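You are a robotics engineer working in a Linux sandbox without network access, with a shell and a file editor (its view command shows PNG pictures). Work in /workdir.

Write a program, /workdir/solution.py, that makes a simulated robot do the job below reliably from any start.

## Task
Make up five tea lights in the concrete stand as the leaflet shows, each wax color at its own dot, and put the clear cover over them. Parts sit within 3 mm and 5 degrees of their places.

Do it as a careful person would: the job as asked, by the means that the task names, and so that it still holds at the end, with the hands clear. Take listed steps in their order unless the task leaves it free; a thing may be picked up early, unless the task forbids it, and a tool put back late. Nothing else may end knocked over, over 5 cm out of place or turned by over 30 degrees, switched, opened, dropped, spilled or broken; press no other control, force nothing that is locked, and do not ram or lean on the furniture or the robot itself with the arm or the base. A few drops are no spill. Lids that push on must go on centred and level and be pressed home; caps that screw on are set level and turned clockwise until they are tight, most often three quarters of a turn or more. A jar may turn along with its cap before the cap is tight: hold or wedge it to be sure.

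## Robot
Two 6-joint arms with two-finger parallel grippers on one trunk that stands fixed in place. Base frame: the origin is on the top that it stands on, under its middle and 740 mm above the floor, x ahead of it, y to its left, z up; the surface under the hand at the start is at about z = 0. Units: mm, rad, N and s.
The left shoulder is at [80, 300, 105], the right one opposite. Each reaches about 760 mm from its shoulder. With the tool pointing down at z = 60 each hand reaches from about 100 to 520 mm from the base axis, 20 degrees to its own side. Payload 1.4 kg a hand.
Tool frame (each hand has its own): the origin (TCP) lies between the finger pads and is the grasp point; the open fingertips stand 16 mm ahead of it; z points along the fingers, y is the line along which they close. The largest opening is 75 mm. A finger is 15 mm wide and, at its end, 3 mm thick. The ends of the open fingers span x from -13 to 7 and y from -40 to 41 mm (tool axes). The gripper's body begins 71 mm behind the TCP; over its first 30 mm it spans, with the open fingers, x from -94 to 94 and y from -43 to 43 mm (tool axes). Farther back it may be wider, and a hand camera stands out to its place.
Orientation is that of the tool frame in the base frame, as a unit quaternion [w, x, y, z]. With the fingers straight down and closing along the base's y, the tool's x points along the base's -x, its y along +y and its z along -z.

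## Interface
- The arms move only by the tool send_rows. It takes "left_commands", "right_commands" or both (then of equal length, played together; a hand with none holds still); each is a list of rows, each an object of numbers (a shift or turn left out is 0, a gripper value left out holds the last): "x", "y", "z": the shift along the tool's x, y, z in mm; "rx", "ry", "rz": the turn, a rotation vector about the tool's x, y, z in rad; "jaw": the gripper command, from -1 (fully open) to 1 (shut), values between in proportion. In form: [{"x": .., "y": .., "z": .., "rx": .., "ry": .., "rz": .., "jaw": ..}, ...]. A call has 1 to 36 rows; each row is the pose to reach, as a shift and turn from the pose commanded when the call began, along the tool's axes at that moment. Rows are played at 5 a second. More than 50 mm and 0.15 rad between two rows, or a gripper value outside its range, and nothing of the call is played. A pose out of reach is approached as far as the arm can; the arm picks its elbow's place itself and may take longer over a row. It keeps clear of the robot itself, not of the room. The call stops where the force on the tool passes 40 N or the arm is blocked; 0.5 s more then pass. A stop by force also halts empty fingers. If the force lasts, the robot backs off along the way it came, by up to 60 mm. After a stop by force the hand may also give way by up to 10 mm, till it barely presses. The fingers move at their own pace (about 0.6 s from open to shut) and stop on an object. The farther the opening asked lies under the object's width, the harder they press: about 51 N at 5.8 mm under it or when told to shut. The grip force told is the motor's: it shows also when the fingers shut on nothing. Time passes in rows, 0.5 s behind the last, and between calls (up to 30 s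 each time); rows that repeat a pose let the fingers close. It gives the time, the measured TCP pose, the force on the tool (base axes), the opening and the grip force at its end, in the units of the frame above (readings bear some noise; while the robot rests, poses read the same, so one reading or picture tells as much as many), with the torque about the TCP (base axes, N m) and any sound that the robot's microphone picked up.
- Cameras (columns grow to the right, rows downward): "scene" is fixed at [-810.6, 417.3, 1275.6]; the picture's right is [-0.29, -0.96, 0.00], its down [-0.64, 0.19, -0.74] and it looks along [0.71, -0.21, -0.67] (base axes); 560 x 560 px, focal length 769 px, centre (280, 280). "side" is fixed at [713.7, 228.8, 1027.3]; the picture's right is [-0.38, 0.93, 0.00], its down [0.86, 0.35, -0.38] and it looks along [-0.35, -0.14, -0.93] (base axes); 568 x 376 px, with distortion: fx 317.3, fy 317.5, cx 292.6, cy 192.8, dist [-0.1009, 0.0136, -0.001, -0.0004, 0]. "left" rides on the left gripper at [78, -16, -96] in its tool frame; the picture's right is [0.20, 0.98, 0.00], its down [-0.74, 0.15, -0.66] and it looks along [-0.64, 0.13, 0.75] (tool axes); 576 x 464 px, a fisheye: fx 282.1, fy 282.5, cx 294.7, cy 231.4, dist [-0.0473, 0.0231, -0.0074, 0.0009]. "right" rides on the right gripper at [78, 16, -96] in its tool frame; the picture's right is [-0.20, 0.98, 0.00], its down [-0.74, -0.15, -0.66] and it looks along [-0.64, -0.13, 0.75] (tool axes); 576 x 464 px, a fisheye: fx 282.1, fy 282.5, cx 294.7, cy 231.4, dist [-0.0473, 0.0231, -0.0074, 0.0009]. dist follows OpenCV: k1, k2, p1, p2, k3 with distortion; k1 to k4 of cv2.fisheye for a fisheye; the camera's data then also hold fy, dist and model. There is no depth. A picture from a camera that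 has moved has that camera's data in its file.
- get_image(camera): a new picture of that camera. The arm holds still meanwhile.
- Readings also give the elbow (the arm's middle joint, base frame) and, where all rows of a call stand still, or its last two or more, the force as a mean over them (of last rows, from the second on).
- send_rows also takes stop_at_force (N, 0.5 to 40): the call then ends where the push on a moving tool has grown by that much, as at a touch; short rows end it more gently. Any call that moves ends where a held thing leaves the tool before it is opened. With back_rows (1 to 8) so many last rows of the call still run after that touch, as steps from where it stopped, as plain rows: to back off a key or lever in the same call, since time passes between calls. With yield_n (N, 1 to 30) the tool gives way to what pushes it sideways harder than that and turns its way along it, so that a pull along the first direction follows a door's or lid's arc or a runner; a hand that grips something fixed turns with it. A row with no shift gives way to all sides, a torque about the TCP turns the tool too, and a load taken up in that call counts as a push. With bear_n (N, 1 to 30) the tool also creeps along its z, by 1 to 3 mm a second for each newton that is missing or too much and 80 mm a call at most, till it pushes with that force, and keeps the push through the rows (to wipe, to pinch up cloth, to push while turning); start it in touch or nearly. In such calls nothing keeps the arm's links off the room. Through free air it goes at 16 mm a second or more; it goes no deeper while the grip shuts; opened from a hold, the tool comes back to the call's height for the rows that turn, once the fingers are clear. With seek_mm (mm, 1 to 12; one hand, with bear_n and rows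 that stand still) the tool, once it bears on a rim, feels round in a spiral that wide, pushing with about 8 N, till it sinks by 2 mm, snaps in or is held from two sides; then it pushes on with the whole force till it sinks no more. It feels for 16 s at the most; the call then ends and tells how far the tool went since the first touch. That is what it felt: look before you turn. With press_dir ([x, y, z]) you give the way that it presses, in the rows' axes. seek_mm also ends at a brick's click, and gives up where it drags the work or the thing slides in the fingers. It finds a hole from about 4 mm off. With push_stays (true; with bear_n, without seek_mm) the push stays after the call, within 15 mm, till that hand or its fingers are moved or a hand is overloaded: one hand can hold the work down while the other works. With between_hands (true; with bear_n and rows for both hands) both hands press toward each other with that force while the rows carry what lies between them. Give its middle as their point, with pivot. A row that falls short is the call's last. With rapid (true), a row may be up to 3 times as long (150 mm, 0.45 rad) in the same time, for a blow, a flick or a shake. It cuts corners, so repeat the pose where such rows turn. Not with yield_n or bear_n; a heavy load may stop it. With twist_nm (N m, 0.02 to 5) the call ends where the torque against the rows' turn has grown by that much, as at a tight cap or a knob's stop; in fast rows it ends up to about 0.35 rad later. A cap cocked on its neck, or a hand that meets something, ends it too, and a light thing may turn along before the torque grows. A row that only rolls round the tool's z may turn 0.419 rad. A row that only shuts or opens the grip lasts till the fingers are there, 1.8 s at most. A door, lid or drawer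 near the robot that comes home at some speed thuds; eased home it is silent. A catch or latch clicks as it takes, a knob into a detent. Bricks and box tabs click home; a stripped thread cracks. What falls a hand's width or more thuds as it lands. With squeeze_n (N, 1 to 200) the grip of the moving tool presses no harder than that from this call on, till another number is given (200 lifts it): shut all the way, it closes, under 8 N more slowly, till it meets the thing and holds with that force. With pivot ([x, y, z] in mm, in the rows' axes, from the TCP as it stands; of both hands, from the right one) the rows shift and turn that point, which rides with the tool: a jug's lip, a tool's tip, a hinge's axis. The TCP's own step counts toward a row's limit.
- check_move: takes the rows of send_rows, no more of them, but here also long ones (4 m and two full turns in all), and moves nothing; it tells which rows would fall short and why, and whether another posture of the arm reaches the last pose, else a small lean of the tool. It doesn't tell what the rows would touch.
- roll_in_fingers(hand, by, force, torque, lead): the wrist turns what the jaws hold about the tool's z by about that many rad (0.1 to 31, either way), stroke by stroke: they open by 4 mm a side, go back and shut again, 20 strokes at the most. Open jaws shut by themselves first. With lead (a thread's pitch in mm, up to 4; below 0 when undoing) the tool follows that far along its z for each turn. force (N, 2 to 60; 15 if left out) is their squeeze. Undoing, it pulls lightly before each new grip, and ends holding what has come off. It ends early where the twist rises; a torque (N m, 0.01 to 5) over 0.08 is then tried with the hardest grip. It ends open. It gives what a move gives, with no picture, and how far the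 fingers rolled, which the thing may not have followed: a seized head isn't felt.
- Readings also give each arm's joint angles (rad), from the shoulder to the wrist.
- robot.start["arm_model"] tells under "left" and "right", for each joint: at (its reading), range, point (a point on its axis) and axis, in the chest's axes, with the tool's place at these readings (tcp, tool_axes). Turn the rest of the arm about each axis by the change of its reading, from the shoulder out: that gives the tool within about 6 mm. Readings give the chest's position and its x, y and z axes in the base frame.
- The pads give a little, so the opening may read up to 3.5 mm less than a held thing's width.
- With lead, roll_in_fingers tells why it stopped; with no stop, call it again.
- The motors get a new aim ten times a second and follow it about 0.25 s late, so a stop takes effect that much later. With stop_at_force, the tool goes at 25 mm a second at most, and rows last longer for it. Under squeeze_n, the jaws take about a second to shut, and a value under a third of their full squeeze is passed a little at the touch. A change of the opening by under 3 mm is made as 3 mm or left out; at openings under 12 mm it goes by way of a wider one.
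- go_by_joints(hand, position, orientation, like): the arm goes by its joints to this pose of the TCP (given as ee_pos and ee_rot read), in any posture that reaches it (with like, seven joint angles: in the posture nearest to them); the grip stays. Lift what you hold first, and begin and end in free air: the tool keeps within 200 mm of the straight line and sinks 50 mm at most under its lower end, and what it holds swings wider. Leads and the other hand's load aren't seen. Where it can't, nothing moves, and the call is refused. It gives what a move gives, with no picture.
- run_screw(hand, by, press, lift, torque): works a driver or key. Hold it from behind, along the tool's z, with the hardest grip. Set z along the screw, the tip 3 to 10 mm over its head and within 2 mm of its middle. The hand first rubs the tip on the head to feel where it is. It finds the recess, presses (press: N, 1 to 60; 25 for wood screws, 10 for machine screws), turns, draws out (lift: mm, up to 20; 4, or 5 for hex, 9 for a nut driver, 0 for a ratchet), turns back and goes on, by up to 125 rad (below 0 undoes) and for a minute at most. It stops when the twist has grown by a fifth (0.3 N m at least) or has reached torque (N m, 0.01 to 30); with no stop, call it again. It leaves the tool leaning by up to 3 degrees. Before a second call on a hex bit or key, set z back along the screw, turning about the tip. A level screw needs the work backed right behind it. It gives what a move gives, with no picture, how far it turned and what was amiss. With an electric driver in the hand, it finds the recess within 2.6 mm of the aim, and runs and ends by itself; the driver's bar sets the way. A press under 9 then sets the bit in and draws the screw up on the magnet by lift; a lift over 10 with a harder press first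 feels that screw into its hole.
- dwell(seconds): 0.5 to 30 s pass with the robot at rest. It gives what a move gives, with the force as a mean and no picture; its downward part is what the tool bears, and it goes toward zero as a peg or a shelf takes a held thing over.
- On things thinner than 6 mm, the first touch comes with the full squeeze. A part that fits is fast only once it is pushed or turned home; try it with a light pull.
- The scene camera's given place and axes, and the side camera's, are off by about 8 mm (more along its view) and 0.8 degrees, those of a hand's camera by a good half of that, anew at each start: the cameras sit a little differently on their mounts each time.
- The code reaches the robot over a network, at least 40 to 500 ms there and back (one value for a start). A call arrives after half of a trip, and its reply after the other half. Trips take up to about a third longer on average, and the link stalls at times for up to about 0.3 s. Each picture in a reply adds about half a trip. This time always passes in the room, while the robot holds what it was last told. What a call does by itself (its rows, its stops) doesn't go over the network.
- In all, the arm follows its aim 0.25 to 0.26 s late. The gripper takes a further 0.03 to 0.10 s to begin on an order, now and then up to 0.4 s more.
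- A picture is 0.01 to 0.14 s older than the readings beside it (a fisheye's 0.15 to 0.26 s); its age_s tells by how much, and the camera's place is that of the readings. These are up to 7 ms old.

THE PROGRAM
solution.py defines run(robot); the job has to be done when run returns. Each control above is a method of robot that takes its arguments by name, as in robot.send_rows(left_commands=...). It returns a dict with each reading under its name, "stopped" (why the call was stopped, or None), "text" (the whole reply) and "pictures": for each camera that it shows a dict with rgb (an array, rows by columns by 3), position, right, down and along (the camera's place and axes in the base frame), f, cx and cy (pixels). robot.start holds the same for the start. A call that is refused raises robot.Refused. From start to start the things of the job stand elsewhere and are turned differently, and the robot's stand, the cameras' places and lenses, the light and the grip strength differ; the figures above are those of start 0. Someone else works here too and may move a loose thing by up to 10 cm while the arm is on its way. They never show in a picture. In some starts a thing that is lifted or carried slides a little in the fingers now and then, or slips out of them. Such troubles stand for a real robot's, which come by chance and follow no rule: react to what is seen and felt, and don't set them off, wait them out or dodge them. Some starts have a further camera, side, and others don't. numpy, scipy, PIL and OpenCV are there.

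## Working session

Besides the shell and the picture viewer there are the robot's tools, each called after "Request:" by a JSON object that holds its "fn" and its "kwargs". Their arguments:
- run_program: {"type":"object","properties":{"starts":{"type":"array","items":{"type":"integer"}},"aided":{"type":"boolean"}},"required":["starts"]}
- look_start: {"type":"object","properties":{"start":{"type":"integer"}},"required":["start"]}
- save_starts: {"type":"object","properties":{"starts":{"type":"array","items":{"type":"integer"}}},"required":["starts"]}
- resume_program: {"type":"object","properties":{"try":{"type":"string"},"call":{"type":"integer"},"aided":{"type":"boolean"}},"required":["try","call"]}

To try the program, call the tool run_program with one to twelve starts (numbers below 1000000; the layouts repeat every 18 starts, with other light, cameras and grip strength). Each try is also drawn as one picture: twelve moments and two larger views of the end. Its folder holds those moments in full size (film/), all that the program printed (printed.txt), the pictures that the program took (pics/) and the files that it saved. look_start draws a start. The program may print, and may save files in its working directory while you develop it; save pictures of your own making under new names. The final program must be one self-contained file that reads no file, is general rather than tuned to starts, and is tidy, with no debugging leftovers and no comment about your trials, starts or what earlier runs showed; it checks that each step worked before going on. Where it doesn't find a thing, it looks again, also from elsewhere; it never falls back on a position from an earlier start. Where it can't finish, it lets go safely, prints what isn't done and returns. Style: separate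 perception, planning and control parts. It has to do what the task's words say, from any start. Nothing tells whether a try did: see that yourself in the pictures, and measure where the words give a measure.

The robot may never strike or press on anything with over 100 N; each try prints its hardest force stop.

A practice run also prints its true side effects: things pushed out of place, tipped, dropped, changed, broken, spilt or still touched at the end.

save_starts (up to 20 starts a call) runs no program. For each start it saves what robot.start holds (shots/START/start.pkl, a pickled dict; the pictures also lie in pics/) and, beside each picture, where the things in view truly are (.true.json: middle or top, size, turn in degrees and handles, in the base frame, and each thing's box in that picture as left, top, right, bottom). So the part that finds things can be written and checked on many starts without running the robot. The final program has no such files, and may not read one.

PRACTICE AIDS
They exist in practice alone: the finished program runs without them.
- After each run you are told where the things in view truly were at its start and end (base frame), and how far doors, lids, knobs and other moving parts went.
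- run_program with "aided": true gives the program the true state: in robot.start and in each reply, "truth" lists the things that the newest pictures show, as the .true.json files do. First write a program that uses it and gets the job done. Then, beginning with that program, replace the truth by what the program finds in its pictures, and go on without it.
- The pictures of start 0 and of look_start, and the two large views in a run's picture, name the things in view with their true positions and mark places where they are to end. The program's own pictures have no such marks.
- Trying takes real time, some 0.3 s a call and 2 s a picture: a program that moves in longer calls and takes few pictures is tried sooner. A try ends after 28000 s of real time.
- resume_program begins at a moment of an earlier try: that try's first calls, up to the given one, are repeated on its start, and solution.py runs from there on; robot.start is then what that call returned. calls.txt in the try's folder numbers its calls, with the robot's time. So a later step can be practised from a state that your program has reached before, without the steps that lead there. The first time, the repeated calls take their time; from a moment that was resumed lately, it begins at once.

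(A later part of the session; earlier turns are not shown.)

Request:
{"fn": "run_program", "kwargs": {"starts": [200,201,202,203,204,205,206,207,208,209,210,211]}}

```text
start 200: the program ran to its end; ended at 959 s after 460 calls; force stops 0; side effects: none; picture: runs/041_start200/film.png
truly, at the start (base frame, mm): concrete tea light stand middle [389.0, 176.0, 9.0], turned -136.0 degrees; tea light cup middle [640.0, 392.0, 11.0], turned -82.0 degrees; tea light cup middle [339.0, 343.0, 11.0], turned 24.0 degrees; tea light cup middle [686.0, 288.0, 11.0], turned -132.0 degrees; tea light cup middle [416.0, 311.0, 11.0], turned -20.0 degrees; tea light cup middle [440.0, 501.0, 11.0], turned -42.0 degrees; tea light wick middle [336.0, 274.0, 16.0], turned 134.0 degrees; tea light wick middle [605.0, 196.0, 16.0], turned 3.0 degrees; tea light wick middle [281.0, 172.0, 16.0], turned 179.0 degrees; tea light wick middle [252.0, 298.0, 16.0], turned 3.0 degrees; tea light wick middle [184.0, 9.0, 16.0], turned -173.0 degrees; pink wax blank middle [217.0, 245.0, 10.0], turned 141.0 degrees; yellow wax blank middle [198.0, 86.0, 10.0], turned -162.0 degrees; green wax blank middle [295.0, -76.0, 10.0], turned 136.0 degrees; blue wax blank middle [250.0, -31.0, 10.0], turned 153.0 degrees; purple wax blank middle [168.0, -116.0, 10.0], turned 40.0 degrees
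truly, at the end (base frame, mm): concrete tea light stand middle [389.0, 176.0, 9.0], turned -136.0 degrees; tea light cup middle [458.0, 243.0, 21.0], turned -100.0 degrees; tea light cup middle [355.0, 142.0, 21.0], turned -26.0 degrees; tea light cup middle [388.0, 176.0, 21.0], turned -159.0 degrees; tea light cup middle [321.0, 109.0, 21.0], turned -80.0 degrees; tea light cup middle [423.0, 210.0, 21.0], turned -131.0 degrees; tea light wick middle [355.0, 142.0, 28.0], turned 86.0 degrees; tea light wick middle [321.0, 109.0, 28.0], turned 132.0 degrees; pink wax blank middle [458.0, 244.0, 23.0], turned -123.0 degrees; yellow wax blank middle [423.0, 209.0, 23.0], turned -114.0 degrees; green wax blank middle [388.0, 176.0, 23.0], turned 28.0 degrees; blue wax blank middle [355.0, 142.0, 23.0], turned 117.0 degrees; purple wax blank middle [321.0, 108.0, 23.0], turned 111.0 degrees; clear dust cover middle [389.0, 175.0, 29.0], turned -136.0 degrees; leaflet middle [539.0, -67.0, 133.0], turned -139.0 degrees
Setback: the cup has slid in the fingers.

start 201: the program ran to its end; ended at 989 s after 459 calls; force stops 0; side effects: none; picture: runs/041_start201/film.png
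truly, at the start (base frame, mm): concrete tea light stand middle [303.0, 215.0, 9.0], turned -87.0 degrees; tea light cup middle [176.0, 373.0, 11.0], turned 171.0 degrees; tea light cup middle [249.0, 660.0, 11.0], turned 48.0 degrees; tea light cup middle [432.0, 590.0, 11.0], turned 119.0 degrees; tea light cup middle [200.0, 79.0, 11.0], turned 174.0 degrees; tea light cup middle [322.0, 436.0, 11.0], turned -116.0 degrees; tea light wick middle [145.0, 92.0, 16.0], turned -35.0 degrees; tea light wick middle [403.0, 164.0, 16.0], turned 4.0 degrees; tea light wick middle [367.0, 30.0, 16.0], turned 141.0 degrees; tea light wick middle [214.0, 32.0, 16.0], turned 56.0 degrees; tea light wick middle [178.0, 305.0, 16.0], turned 143.0 degrees; pink wax blank middle [514.0, -8.0, 10.0], turned -80.0 degrees; yellow wax blank middle [462.0, -215.0, 10.0], turned -107.0 degrees; green wax blank middle [271.0, 39.0, 10.0], turned -77.0 degrees; blue wax blank middle [162.0, -23.0, 10.0], turned -72.0 degrees; purple wax blank middle [522.0, 214.0, 10.0], turned -91.0 degrees
truly, at the end (base frame, mm): concrete tea light stand middle [302.0, 215.0, 9.0], turned -87.0 degrees; tea light cup middle [305.0, 168.0, 21.0], turned 77.0 degrees; tea light cup middle [297.0, 311.0, 21.0], turned -46.0 degrees; tea light cup middle [299.0, 264.0, 21.0], turned -28.0 degrees; tea light cup middle [308.0, 120.0, 21.0], turned -179.0 degrees; tea light cup middle [302.0, 216.0, 21.0], turned -158.0 degrees; tea light wick middle [300.0, 264.0, 28.0], turned 14.0 degrees; tea light wick middle [307.0, 120.0, 28.0], turned -44.0 degrees; tea light wick middle [302.0, 216.0, 28.0], turned 92.0 degrees; tea light wick middle [297.0, 311.0, 28.0], turned 119.0 degrees; pink wax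 blank middle [296.0, 312.0, 23.0], turned -56.0 degrees; yellow wax blank middle [299.0, 263.0, 23.0], turned -145.0 degrees; green wax blank middle [302.0, 216.0, 23.0], turned -65.0 degrees; blue wax blank middle [305.0, 167.0, 23.0], turned -32.0 degrees; purple wax blank middle [308.0, 120.0, 23.0], turned -6.0 degrees; clear dust cover middle [303.0, 215.0, 29.0], turned 93.0 degrees
Setback: the wax isn't seen where it was.
Setback: the left arm was stopped on its way (stopped in row 7 (left hand): the held thing left the tool; the commanded pose is now the measured one).

start 202: the program ran to its end; ended at 1171 s after 479 calls; force stops 0; side effects: none; picture: runs/041_start202/film.png
truly, at the start (base frame, mm): concrete tea light stand middle [399.0, 169.0, 9.0], turned -136.0 degrees; tea light cup middle [298.0, 224.0, 11.0], turned 110.0 degrees; tea light cup middle [558.0, 317.0, 11.0], turned -143.0 degrees; tea light cup middle [648.0, 525.0, 11.0], turned 84.0 degrees; tea light cup middle [754.0, 239.0, 11.0], turned -99.0 degrees; tea light cup middle [660.0, 225.0, 11.0], turned 66.0 degrees; tea light wick middle [620.0, 268.0, 16.0], turned -74.0 degrees; tea light wick middle [248.0, -120.0, 16.0], turned 127.0 degrees; tea light wick middle [254.0, 292.0, 16.0], turned -17.0 degrees; tea light wick middle [212.0, -69.0, 16.0], turned 165.0 degrees; pink wax blank middle [478.0, 36.0, 10.0], turned 5.0 degrees; yellow wax blank middle [258.0, -181.0, 10.0], turned -56.0 degrees; green wax blank middle [175.0, 70.0, 10.0], turned 122.0 degrees; blue wax blank middle [367.0, 324.0, 10.0], turned 65.0 degrees; purple wax blank middle [261.0, -31.0, 10.0], turned -19.0 degrees; clear dust cover middle [452.0, 114.0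, 21.0], turned -135.0 degrees
truly, at the end (base frame, mm): concrete tea light stand middle [399.0, 168.0, 9.0], turned -136.0 degrees; tea light cup middle [330.0, 102.0, 21.0], turned 59.0 degrees; tea light cup middle [364.0, 135.0, 21.0], turned 71.0 degrees; tea light cup middle [468.0, 235.0, 21.0], turned 130.0 degrees; tea light cup middle [434.0, 202.0, 21.0], turned 142.0 degrees; tea light cup middle [399.0, 169.0, 21.0], turned 67.0 degrees; tea light wick middle [330.0, 102.0, 28.0], turned -87.0 degrees; tea light wick middle [364.0, 135.0, 28.0], turned -64.0 degrees; pink wax blank middle [468.0, 235.0, 23.0], turned -115.0 degrees; yellow wax blank middle [434.0, 202.0, 23.0], turned -8.0 degrees; green wax blank middle [398.0, 169.0, 23.0], turned 98.0 degrees; blue wax blank middle [364.0, 135.0, 23.0], turned -32.0 degrees; purple wax blank middle [330.0, 101.0, 23.0], turned -55.0 degrees; clear dust cover middle [399.0, 168.0, 29.0], turned -136.0 degrees

start 203: the program ran to its end; ended at 776 s after 403 calls; force stops 0; side effects: none; picture: runs/041_start203/film.png
truly, at the start (base frame, mm): concrete tea light stand middle [316.0, 163.0, 9.0], turned 48.0 degrees; tea light cup middle [640.0, 247.0, 11.0], turned 89.0 degrees; tea light cup middle [350.0, 343.0, 11.0], turned -108.0 degrees; tea light cup middle [401.0, 389.0, 11.0], turned 49.0 degrees; tea light cup middle [491.0, 445.0, 11.0], turned 166.0 degrees; tea light cup middle [552.0, 297.0, 11.0], turned 179.0 degrees; tea light wick middle [458.0, 100.0, 16.0], turned 99.0 degrees; tea light wick middle [295.0, 252.0, 16.0], turned -40.0 degrees; tea light wick middle [111.0, -17.0, 16.0], turned 39.0 degrees; tea light wick middle [167.0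, 3.0, 16.0], turned 154.0 degrees; pink wax blank middle [228.0, 256.0, 10.0], turned 148.0 degrees; yellow wax blank middle [126.0, 126.0, 10.0], turned 127.0 degrees; green wax blank middle [243.0, -91.0, 10.0], turned -142.0 degrees; blue wax blank middle [209.0, -33.0, 10.0], turned -95.0 degrees; purple wax blank middle [151.0, 50.0, 10.0], turned -53.0 degrees; clear dust cover middle [360.0, 86.0, 21.0], turned -135.0 degrees
truly, at the end (base frame, mm): concrete tea light stand middle [316.0, 163.0, 9.0], turned 48.0 degrees; tea light cup middle [381.0, 234.0, 21.0], turned 78.0 degrees; tea light cup middle [251.0, 92.0, 21.0], turned -172.0 degrees; tea light cup middle [283.0, 128.0, 21.0], turned -13.0 degrees; tea light cup middle [348.0, 198.0, 21.0], turned 68.0 degrees; tea light cup middle [316.0, 163.0, 21.0], turned 56.0 degrees; tea light wick middle [251.0, 92.0, 28.0], turned -101.0 degrees; pink wax blank middle [251.0, 93.0, 23.0], turned 64.0 degrees; yellow wax blank middle [283.0, 128.0, 23.0], turned 115.0 degrees; green wax blank middle [316.0, 163.0, 23.0], turned 85.0 degrees; blue wax blank middle [348.0, 198.0, 23.0], turned 1.0 degrees; purple wax blank middle [381.0, 234.0, 23.0], turned 114.0 degrees; clear dust cover middle [316.0, 162.0, 29.0], turned -132.0 degrees; leaflet middle [517.0, -21.0, 133.0], turned -135.0 degrees
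Setback: the cup has slid in the fingers.

start 204: the program ran to its end; ended at 1211 s after 555 calls; force stops 0; side effects: none; picture: runs/041_start204/film.png
truly, at the start (base frame, mm): concrete tea light stand middle [410.0, -30.0, 9.0], turned 173.0 degrees; tea light cup middle [741.0, -58.0, 11.0], turned -179.0 degrees; tea light cup middle [633.0, 130.0, 11.0], turned 65.0 degrees; tea light cup middle [690.0, -187.0, 11.0], turned -142.0 degrees; tea light cup middle [476.0, 129.0, 11.0], turned -100.0 degrees; tea light cup middle [554.0, 120.0, 11.0], turned 160.0 degrees; tea light wick middle [380.0, 154.0, 16.0], turned -35.0 degrees; tea light wick middle [524.0, -113.0, 16.0], turned -154.0 degrees; tea light wick middle [261.0, -177.0, 16.0], turned -126.0 degrees; tea light wick middle [167.0, -46.0, 16.0], turned 47.0 degrees; tea light wick middle [271.0, -132.0, 16.0], turned 95.0 degrees; pink wax blank middle [239.0, -7.0, 10.0], turned -64.0 degrees; yellow wax blank middle [200.0, -147.0, 10.0], turned 173.0 degrees; green wax blank middle [112.0, -68.0, 10.0], turned -132.0 degrees; blue wax blank middle [299.0, 111.0, 10.0], turned -158.0 degrees; purple wax blank middle [372.0, 75.0, 10.0], turned -33.0 degrees
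truly, at the end (base frame, mm): concrete tea light stand middle [408.0, -31.0, 9.0], turned 173.0 degrees; tea light cup middle [313.0, -19.0, 21.0], turned -145.0 degrees; tea light cup middle [408.0, -31.0, 21.0], turned -78.0 degrees; tea light cup middle [361.0, -25.0, 21.0], turned -109.0 degrees; tea light cup middle [503.0, -42.0, 21.0], turned -110.0 degrees; tea light cup middle [456.0, -37.0, 21.0], turned 126.0 degrees; tea light wick middle [408.0, -30.0, 28.0], turned 61.0 degrees; tea light wick middle [504.0, -43.0, 28.0], turned -141.0 degrees; tea light wick middle [360.0, -25.0, 28.0], turned -44.0 degrees; tea light wick middle [313.0, -19.0, 28.0], turned 82.0 degrees; tea light wick middle [456.0, -36.0, 28.0], turned -25.0 degrees; pink wax blank middle [503.0, -42.0, 23.0], turned -76.0 degrees; yellow wax blank middle [455.0, -37.0, 23.0], turned -92.0 degrees; green wax blank middle [408.0, -31.0, 23.0], turned -72.0 degrees; blue wax blank middle [361.0, -26.0, 23.0], turned 94.0 degrees; purple wax blank middle [313.0, -19.0, 23.0], turned -129.0 degrees
Setback: the cover doesn't go right down.
Setback: the cover doesn't go right down.
Setback: the cover doesn't go right down.

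start 205: the program ran to its end; ended at 921 s after 464 calls; force stops 0; side effects: none; picture: runs/041_start205/film.png
truly, at the start (base frame, mm): concrete tea light stand middle [399.0, 181.0, 9.0], turned -138.0 degrees; tea light cup middle [452.0, 4.0, 11.0], turned -24.0 degrees; tea light cup middle [313.0, 377.0, 11.0], turned 85.0 degrees; tea light cup middle [752.0, 222.0, 11.0], turned 68.0 degrees; tea light cup middle [403.0, 302.0, 11.0], turned 87.0 degrees; tea light cup middle [552.0, 386.0, 11.0], turned -103.0 degrees; tea light wick middle [251.0, 270.0, 16.0], turned 157.0 degrees; tea light wick middle [224.0, 81.0, 16.0], turned 144.0 degrees; tea light wick middle [532.0, 106.0, 16.0], turned -134.0 degrees; tea light wick middle [335.0, -49.0, 16.0], turned 101.0 degrees; tea light wick middle [337.0, 277.0, 16.0], turned -173.0 degrees; pink wax blank middle [320.0, -101.0, 10.0], turned 53.0 degrees; yellow wax blank middle [229.0, -212.0, 10.0], turned 98.0 degrees; green wax blank middle [234.0, -30.0, 10.0], turned 109.0 degrees; blue wax blank middle [120.0, 154.0, 10.0], turned 25.0 degrees; purple wax blank middle [167.0, 46.0, 10.0], turned 17.0 degrees
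truly, at the end (base frame, mm): concrete tea light stand middle [399.0, 181.0, 9.0], turned -138.0 degrees; tea light cup middle [363.0, 149.0, 21.0], turned -120.0 degrees; tea light cup middle [398.0, 181.0, 21.0], turned 45.0 degrees; tea light cup middle [470.0, 245.0, 21.0], turned 31.0 degrees; tea light cup middle [327.0, 117.0, 21.0], turned 28.0 degrees; tea light cup middle [435.0, 213.0, 21.0], turned 65.0 degrees; tea light wick middle [363.0, 149.0, 28.0], turned -133.0 degrees; tea light wick middle [327.0, 117.0, 28.0], turned 126.0 degrees; pink wax blank middle [470.0, 245.0, 23.0], turned -54.0 degrees; yellow wax blank middle [435.0, 213.0, 23.0], turned 134.0 degrees; green wax blank middle [399.0, 181.0, 23.0], turned 84.0 degrees; blue wax blank middle [363.0, 149.0, 23.0], turned -15.0 degrees; purple wax blank middle [327.0, 117.0, 23.0], turned -19.0 degrees; clear dust cover middle [399.0, 180.0, 29.0], turned -138.0 degrees; leaflet middle [595.0, -69.0, 133.0], turned -137.0 degrees
Setback: the wax isn't seen where it was.

start 206: the program ran to its end; ended at 1190 s after 491 calls; force stops 0; side effects: none; picture: runs/041_start206/film.png
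truly, at the start (base frame, mm): concrete tea light stand middle [333.0, -30.0, 9.0], turned -178.0 degrees; tea light cup middle [324.0, 89.0, 11.0], turned 18.0 degrees; tea light cup middle [556.0, -21.0, 11.0], turned 158.0 degrees; tea light cup middle [723.0, 102.0, 11.0], turned 151.0 degrees; tea light cup middle [557.0, 49.0, 11.0], turned 167.0 degrees; tea light cup middle [621.0, 28.0, 11.0], turned -91.0 degrees; tea light wick middle [273.0, 47.0, 16.0], turned 123.0 degrees; tea light wick middle [486.0, 63.0, 16.0], turned 37.0 degrees; tea light wick middle [266.0, -210.0, 16.0], turned -82.0 degrees; tea light wick middle [459.0, -86.0, 16.0], turned 99.0 degrees; pink wax blank middle [29.0, -84.0, 10.0], turned 50.0 degrees; yellow wax blank middle [196.0, 195.0, 10.0], turned -112.0 degrees; green wax blank middle [98.0, -137.0, 10.0], turned 7.0 degrees; blue wax blank middle [111.0, -76.0, 10.0], turned -52.0 degrees; purple wax blank middle [178.0, 92.0, 10.0], turned -6.0 degrees; clear dust cover middle [283.0, -118.0, 21.0], turned 176.0 degrees
truly, at the end (base frame, mm): concrete tea light stand middle [333.0, -30.0, 9.0], turned -178.0 degrees; tea light cup middle [237.0, -33.0, 21.0], turned -41.0 degrees; tea light cup middle [285.0, -31.0, 21.0], turned -170.0 degrees; tea light cup middle [429.0, -28.0, 21.0], turned -98.0 degrees; tea light cup middle [333.0, -30.0, 21.0], turned 146.0 degrees; tea light cup middle [381.0, -29.0, 21.0], turned 144.0 degrees; tea light wick middle [236.0, -33.0, 28.0], turned 63.0 degrees; tea light wick middle [333.0, -29.0, 28.0], turned -119.0 degrees; tea light wick middle [381.0, -29.0, 28.0], turned -141.0 degrees; tea light wick middle [429.0, -27.0, 28.0], turned -14.0 degrees; tea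 light wick middle [285.0, -31.0, 28.0], turned 51.0 degrees; pink wax blank middle [429.0, -28.0, 23.0], turned 146.0 degrees; yellow wax blank middle [380.0, -29.0, 23.0], turned -16.0 degrees; green wax blank middle [332.0, -30.0, 23.0], turned -149.0 degrees; blue wax blank middle [285.0, -32.0, 23.0], turned -160.0 degrees; purple wax blank middle [236.0, -34.0, 23.0], turned -78.0 degrees
Setback: the cup isn't seen where it was.

start 207: the program ran to its end; ended at 1178 s after 517 calls; force stops 0; side effects: none; picture: runs/041_start207/film.png
truly, at the start (base frame, mm): concrete tea light stand middle [425.0, 179.0, 9.0], turned -137.0 degrees; tea light cup middle [305.0, 317.0, 11.0], turned -132.0 degrees; tea light cup middle [667.0, 403.0, 11.0], turned 108.0 degrees; tea light cup middle [383.0, 404.0, 11.0], turned 58.0 degrees; tea light cup middle [403.0, 312.0, 11.0], turned 140.0 degrees; tea light cup middle [578.0, 311.0, 11.0], turned 83.0 degrees; tea light wick middle [533.0, 518.0, 16.0], turned -163.0 degrees; tea light wick middle [260.0, 166.0, 16.0], turned 72.0 degrees; tea light wick middle [209.0, 173.0, 16.0], turned 31.0 degrees; tea light wick middle [232.0, 214.0, 16.0], turned 2.0 degrees; tea light wick middle [327.0, -21.0, 16.0], turned -122.0 degrees; pink wax blank middle [232.0, -18.0, 10.0], turned -88.0 degrees; yellow wax blank middle [80.0, -83.0, 10.0], turned 172.0 degrees; green wax blank middle [275.0, -101.0, 10.0], turned -84.0 degrees; blue wax blank middle [323.0, -226.0, 10.0], turned -175.0 degrees; purple wax blank middle [349.0, 245.0, 10.0], turned 55.0 degrees
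truly, at the end (base frame, mm): concrete tea light stand middle [425.0, 179.0, 9.0], turned -137.0 degrees; tea light cup middle [390.0, 146.0, 21.0], turned 162.0 degrees; tea light cup middle [495.0, 245.0, 21.0], turned 171.0 degrees; tea light cup middle [460.0, 212.0, 21.0], turned 20.0 degrees; tea light cup middle [355.0, 114.0, 21.0], turned 76.0 degrees; tea light cup middle [425.0, 179.0, 21.0], turned -41.0 degrees; tea light wick middle [355.0, 114.0, 28.0], turned 23.0 degrees; tea light wick middle [391.0, 147.0, 28.0], turned -21.0 degrees; pink wax blank middle [496.0, 245.0, 23.0], turned 68.0 degrees; yellow wax blank middle [459.0, 212.0, 23.0], turned -7.0 degrees; green wax blank middle [425.0, 180.0, 23.0], turned -118.0 degrees; blue wax blank middle [391.0, 147.0, 23.0], turned -123.0 degrees; purple wax blank middle [355.0, 114.0, 23.0], turned -29.0 degrees; clear dust cover middle [425.0, 179.0, 29.0], turned -137.0 degrees; leaflet middle [596.0, -31.0, 133.0], turned -134.0 degrees
Setback: the cup has slid in the fingers.
Setback: the wax has slid in the fingers.
The wax doesn't seem to sit well in its place.

start 208: the program ran to its end; ended at 930 s after 433 calls; force stops 0; side effects: none; picture: runs/041_start208/film.png
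truly, at the start (base frame, mm): concrete tea light stand middle [378.0, 222.0, 9.0], turned -136.0 degrees; tea light cup middle [397.0, 403.0, 11.0], turned -55.0 degrees; tea light cup middle [526.0, 332.0, 11.0], turned 18.0 degrees; tea light cup middle [603.0, 484.0, 11.0], turned 29.0 degrees; tea light cup middle [397.0, 517.0, 11.0], turned -90.0 degrees; tea light cup middle [659.0, 397.0, 11.0], turned -102.0 degrees; tea light wick middle [654.0, 199.0, 16.0], turned 175.0 degrees; tea light wick middle [492.0, 377.0, 16.0], turned 124.0 degrees; tea light wick middle [144.0, -58.0, 16.0], turned 40.0 degrees; tea light wick middle [201.0, -67.0, 16.0], turned 55.0 degrees; tea light wick middle [145.0, 203.0, 16.0], turned 18.0 degrees; pink wax blank middle [217.0, 21.0, 10.0], turned 154.0 degrees; yellow wax blank middle [145.0, 5.0, 10.0], turned -46.0 degrees; green wax blank middle [325.0, -25.0, 10.0], turned -65.0 degrees; blue wax blank middle [319.0, 337.0, 10.0], turned -95.0 degrees; purple wax blank middle [89.0, 85.0, 10.0], turned -112.0 degrees
truly, at the end (base frame, mm): concrete tea light stand middle [377.0, 221.0, 9.0], turned -136.0 degrees; tea light cup middle [309.0, 155.0, 21.0], turned -116.0 degrees; tea light cup middle [342.0, 188.0, 21.0], turned -102.0 degrees; tea light cup middle [447.0, 288.0, 21.0], turned -44.0 degrees; tea light cup middle [377.0, 222.0, 21.0], turned -136.0 degrees; tea light cup middle [413.0, 255.0, 21.0], turned -137.0 degrees; tea light wick middle [308.0, 155.0, 28.0], turned 122.0 degrees; tea light wick middle [342.0, 189.0, 28.0], turned -7.0 degrees; pink wax blank middle [447.0, 288.0, 23.0], turned -62.0 degrees; yellow wax blank middle [412.0, 255.0, 23.0], turned 110.0 degrees;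 green wax blank middle [377.0, 222.0, 23.0], turned -53.0 degrees; blue wax blank middle [343.0, 188.0, 23.0], turned -179.0 degrees; purple wax blank middle [308.0, 155.0, 23.0], turned -124.0 degrees; clear dust cover middle [377.0, 221.0, 29.0], turned 44.0 degrees; leaflet middle [533.0, -79.0, 133.0], turned -131.0 degrees

start 209: the program ran to its end; ended at 1211 s after 559 calls; force stops 0; side effects: none; picture: runs/041_start209/film.png
truly, at the start (base frame, mm): concrete tea light stand middle [397.0, -58.0, 9.0], turned -179.0 degrees; tea light cup middle [338.0, 21.0, 11.0], turned 87.0 degrees; tea light cup middle [447.0, 76.0, 11.0], turned -70.0 degrees; tea light cup middle [759.0, 96.0, 11.0], turned -120.0 degrees; tea light cup middle [766.0, -20.0, 11.0], turned -137.0 degrees; tea light cup middle [613.0, -63.0, 11.0], turned 24.0 degrees; tea light wick middle [693.0, -103.0, 16.0], turned 142.0 degrees; tea light wick middle [271.0, 57.0, 16.0], turned -169.0 degrees; tea light wick middle [675.0, 51.0, 16.0], turned 22.0 degrees; tea light wick middle [217.0, -163.0, 16.0], turned 51.0 degrees; tea light wick middle [209.0, -89.0, 16.0], turned 7.0 degrees; pink wax blank middle [182.0, -7.0, 10.0], turned 27.0 degrees; yellow wax blank middle [265.0, 188.0, 10.0], turned -31.0 degrees; green wax blank middle [158.0, -72.0, 10.0], turned -18.0 degrees; blue wax blank middle [594.0, 56.0, 10.0], turned 98.0 degrees; purple wax blank middle [76.0, -70.0, 10.0], turned 62.0 degrees
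truly, at the end (base frame, mm): concrete tea light stand middle [396.0, -58.0, 9.0], turned -179.0 degrees; tea light cup middle [492.0, -56.0, 21.0], turned 42.0 degrees; tea light cup middle [444.0, -57.0, 21.0], turned -37.0 degrees; tea light cup middle [300.0, -60.0, 21.0], turned -7.0 degrees; tea light cup middle [348.0, -58.0, 21.0], turned 68.0 degrees; tea light cup middle [396.0, -58.0, 21.0], turned -10.0 degrees; tea light wick middle [300.0, -59.0, 28.0], turned -47.0 degrees; tea light wick middle [348.0, -59.0, 28.0], turned 82.0 degrees; tea light wick middle [396.0, -58.0, 28.0], turned 134.0 degrees; pink wax blank middle [492.0, -55.0, 23.0], turned 27.0 degrees; yellow wax blank middle [445.0, -58.0, 23.0], turned 65.0 degrees; green wax blank middle [396.0, -58.0, 23.0], turned 55.0 degrees; blue wax blank middle [347.0, -58.0, 23.0], turned 74.0 degrees; purple wax blank middle [300.0, -60.0, 23.0], turned 170.0 degrees; clear dust cover middle [396.0, -58.0, 29.0], turned -179.0 degrees; leaflet middle [426.0, -351.0, 133.0], turned 178.0 degrees
Setback: the cup isn't seen where it was.
Setback: the cup has slid in the fingers.

start 210: the program ran to its end; ended at 998 s after 466 calls; force stops 0; side effects: none; picture: runs/041_start210/film.png
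truly, at the start (base frame, mm): concrete tea light stand middle [347.0, 231.0, 9.0], turned -123.0 degrees; tea light cup middle [397.0, 137.0, 11.0], turned -40.0 degrees; tea light cup middle [496.0, 520.0, 11.0], turned -84.0 degrees; tea light cup middle [236.0, 308.0, 11.0], turned -10.0 degrees; tea light cup middle [273.0, 376.0, 11.0], turned 175.0 degrees; tea light cup middle [385.0, 501.0, 11.0], turned 85.0 degrees; tea light wick middle [616.0, 317.0, 16.0], turned 106.0 degrees; tea light wick middle [521.0, 311.0, 16.0], turned -12.0 degrees; tea light wick middle [186.0, 128.0, 16.0], turned 104.0 degrees; tea light wick middle [327.0, 88.0, 16.0], turned -91.0 degrees; tea light wick middle [89.0, 175.0, 16.0], turned 155.0 degrees; pink wax blank middle [229.0, 91.0, 10.0], turned 100.0 degrees; yellow wax blank middle [301.0, -41.0, 10.0], turned 15.0 degrees; green wax blank middle [184.0, 221.0, 10.0], turned -121.0 degrees; blue wax blank middle [136.0, 258.0, 10.0], turned -131.0 degrees; purple wax blank middle [195.0, -41.0, 10.0], turned -30.0 degrees
truly, at the end (base frame, mm): concrete tea light stand middle [347.0, 231.0, 9.0], turned -123.0 degrees; tea light cup middle [295.0, 151.0, 21.0], turned -64.0 degrees; tea light cup middle [401.0, 311.0, 21.0], turned -42.0 degrees; tea light cup middle [321.0, 191.0, 21.0], turned -73.0 degrees; tea light cup middle [348.0, 231.0, 21.0], turned 136.0 degrees; tea light cup middle [374.0, 272.0, 21.0], turned 35.0 degrees; tea light wick middle [402.0, 311.0, 28.0], turned 106.0 degrees; tea light wick middle [348.0, 230.0, 28.0], turned -119.0 degrees; tea light wick middle [321.0, 190.0, 28.0], turned 127.0 degrees; tea light wick middle [295.0, 151.0, 28.0], turned -103.0 degrees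; pink wax blank middle [401.0, 311.0, 23.0], turned -90.0 degrees; yellow wax blank middle [373.0, 272.0, 23.0], turned 125.0 degrees; green wax blank middle [347.0, 230.0, 23.0], turned -157.0 degrees; blue wax blank middle [321.0, 190.0, 23.0], turned 145.0 degrees; purple wax blank middle [294.0, 151.0, 23.0], turned -66.0 degrees; clear dust cover middle [348.0, 230.0, 29.0], turned 57.0 degrees
Setback: the cup isn't seen where it was.
Setback: the cup isn't seen where it was.
Setback: the wax has slid in the fingers.
Setback: the wax has slid in the fingers.

start 211: the program ran to its end; ended at 898 s after 437 calls; force stops 0; side effects: none; picture: runs/041_start211/film.png
truly, at the start (base frame, mm): concrete tea light stand middle [344.0, 200.0, 9.0], turned -90.0 degrees; tea light cup middle [228.0, 282.0, 11.0], turned -145.0 degrees; tea light cup middle [275.0, 212.0, 11.0], turned 97.0 degrees; tea light cup middle [410.0, 652.0, 11.0], turned -153.0 degrees; tea light cup middle [154.0, 464.0, 11.0], turned -88.0 degrees; tea light cup middle [340.0, 461.0, 11.0], turned 39.0 degrees; tea light wick middle [414.0, 326.0, 16.0], turned 157.0 degrees; tea light wick middle [398.0, 487.0, 16.0], turned -6.0 degrees; tea light wick middle [271.0, 91.0, 16.0], turned -4.0 degrees; tea light wick middle [187.0, 154.0, 16.0], turned -81.0 degrees; tea light wick middle [452.0, 190.0, 16.0], turned -150.0 degrees; pink wax blank middle [479.0, -152.0, 10.0], turned -48.0 degrees; yellow wax blank middle [221.0, 50.0, 10.0], turned -40.0 degrees; green wax blank middle [291.0, -257.0, 10.0], turned -120.0 degrees; blue wax blank middle [160.0, 288.0, 10.0], turned -64.0 degrees; purple wax blank middle [325.0, -130.0, 10.0], turned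 113.0 degrees
truly, at the end (base frame, mm): concrete tea light stand middle [344.0, 200.0, 9.0], turned -90.0 degrees; tea light cup middle [344.0, 152.0, 21.0], turned -172.0 degrees; tea light cup middle [344.0, 104.0, 21.0], turned 83.0 degrees; tea light cup middle [344.0, 296.0, 21.0], turned 49.0 degrees; tea light cup middle [344.0, 248.0, 21.0], turned -166.0 degrees; tea light cup middle [344.0, 200.0, 21.0], turned -14.0 degrees; tea light wick middle [344.0, 296.0, 28.0], turned -30.0 degrees; tea light wick middle [344.0, 248.0, 28.0], turned -45.0 degrees; pink wax blank middle [344.0, 296.0, 23.0], turned -1.0 degrees; yellow wax blank middle [345.0, 248.0, 23.0], turned -16.0 degrees; green wax blank middle [344.0, 201.0, 23.0], turned -36.0 degrees; blue wax blank middle [345.0, 152.0, 23.0], turned -123.0 degrees; purple wax blank middle [343.0, 104.0, 23.0], turned -126.0 degrees; clear dust cover middle [344.0, 199.0, 29.0], turned 90.0 degrees
```

```bash
cd /workdir && ls runs/041_start204 runs/041_start204/film && python3 - <<'E'
import cv2,numpy as np
ims=[]
for s in (204,206):
    im=cv2.imread(f'/workdir/runs/041_start{s}/film.png'); print(im.shape)
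E
```

```text
runs/041_start204:
calls.txt
film
film.png
pics
printed.txt
solution.py

runs/041_start204/film:
00_0s.png
01_50s.png
02_81s.png
03_136s.png
04_195s.png
05_286s.png
06_361s.png
07_512s.png
08_718s.png
09_933s.png
10_1037s.png
11_1211s.png
(1000, 1280, 3)
(1000, 1280, 3)
```

View /workdir/runs/041_start204/film.png

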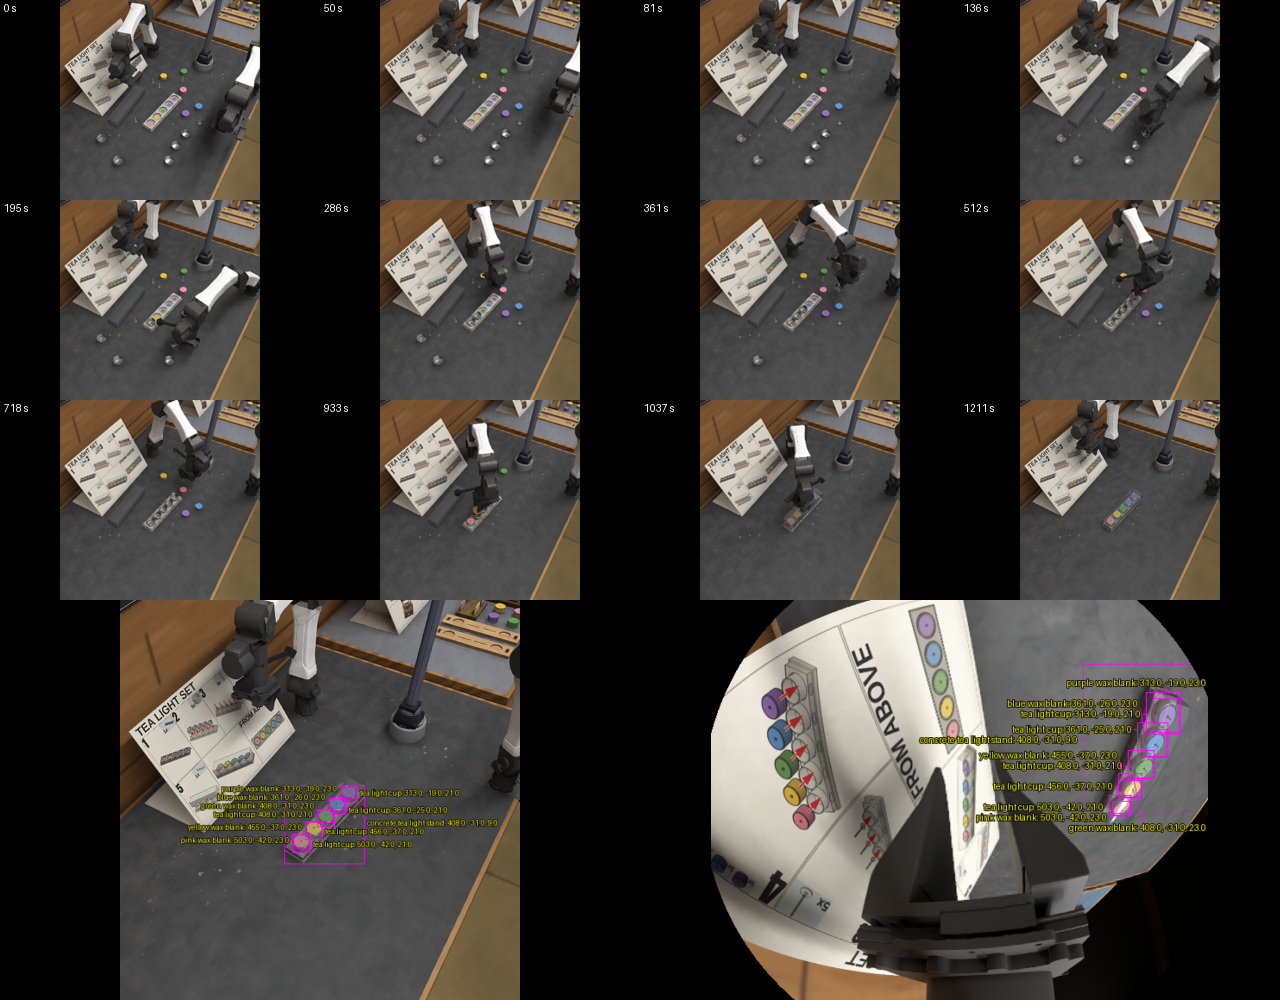

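```bash
cd /workdir && python3 - <<'E'
import cv2,numpy as np,glob,os
def pics(s): return sorted(glob.glob(f'runs/041_start{s}/pics/*.png'),key=lambda f:int(os.path.basename(f).split('_')[0]))
a=pics(204); print([os.path.basename(f) for f in a[-40:]][::4])
ims=[]
for s in (204,206):
    f=sorted(glob.glob(f'runs/041_start{s}/film/*.png'))[-1]; im=cv2.imread(f); print(im.shape)
    h,w=im.shape[:2]; c=im[int(h*.36):int(h*.70),int(w*.33):int(w*.75)]; ims.append(cv2.resize(c,(576,464),interpolation=cv2.INTER_CUBIC))
    ims.append(cv2.imread(pics(s)[-1])); ims.append(cv2.imread(pics(s)[-2]))
cv2.imwrite('tmp/m.png',np.vstack([np.hstack(ims[:3]),np.hstack(ims[3:])]))
E
tail -110 runs/041_start204/calls.txt | awk '{printf "%s%s ", substr($4,1,1), ($1%10==0?"("$1")":"")}'
```

```text
['489_right.png', '500_right.png', '512_right.png', '521_right.png', '534_right.png', '547_right.png', '557_right.png', '574_right.png', '586_right.png', '594_right.png']
(400, 640, 3)
(400, 640, 3)
s g s s g(450) s s g s s g s s s g(460) s g s g s g s g s g(470) s s g s g s s s s s(480) g s g s g s s g s g(490) s s s s s g s g s g(500) s s g s g s s s s s(510) g s s s s g s s g s(520) s g s s g s s s g s(530) g s g s g s g s g s(540) g s s g s g s s s s(550) s g s s s 
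```

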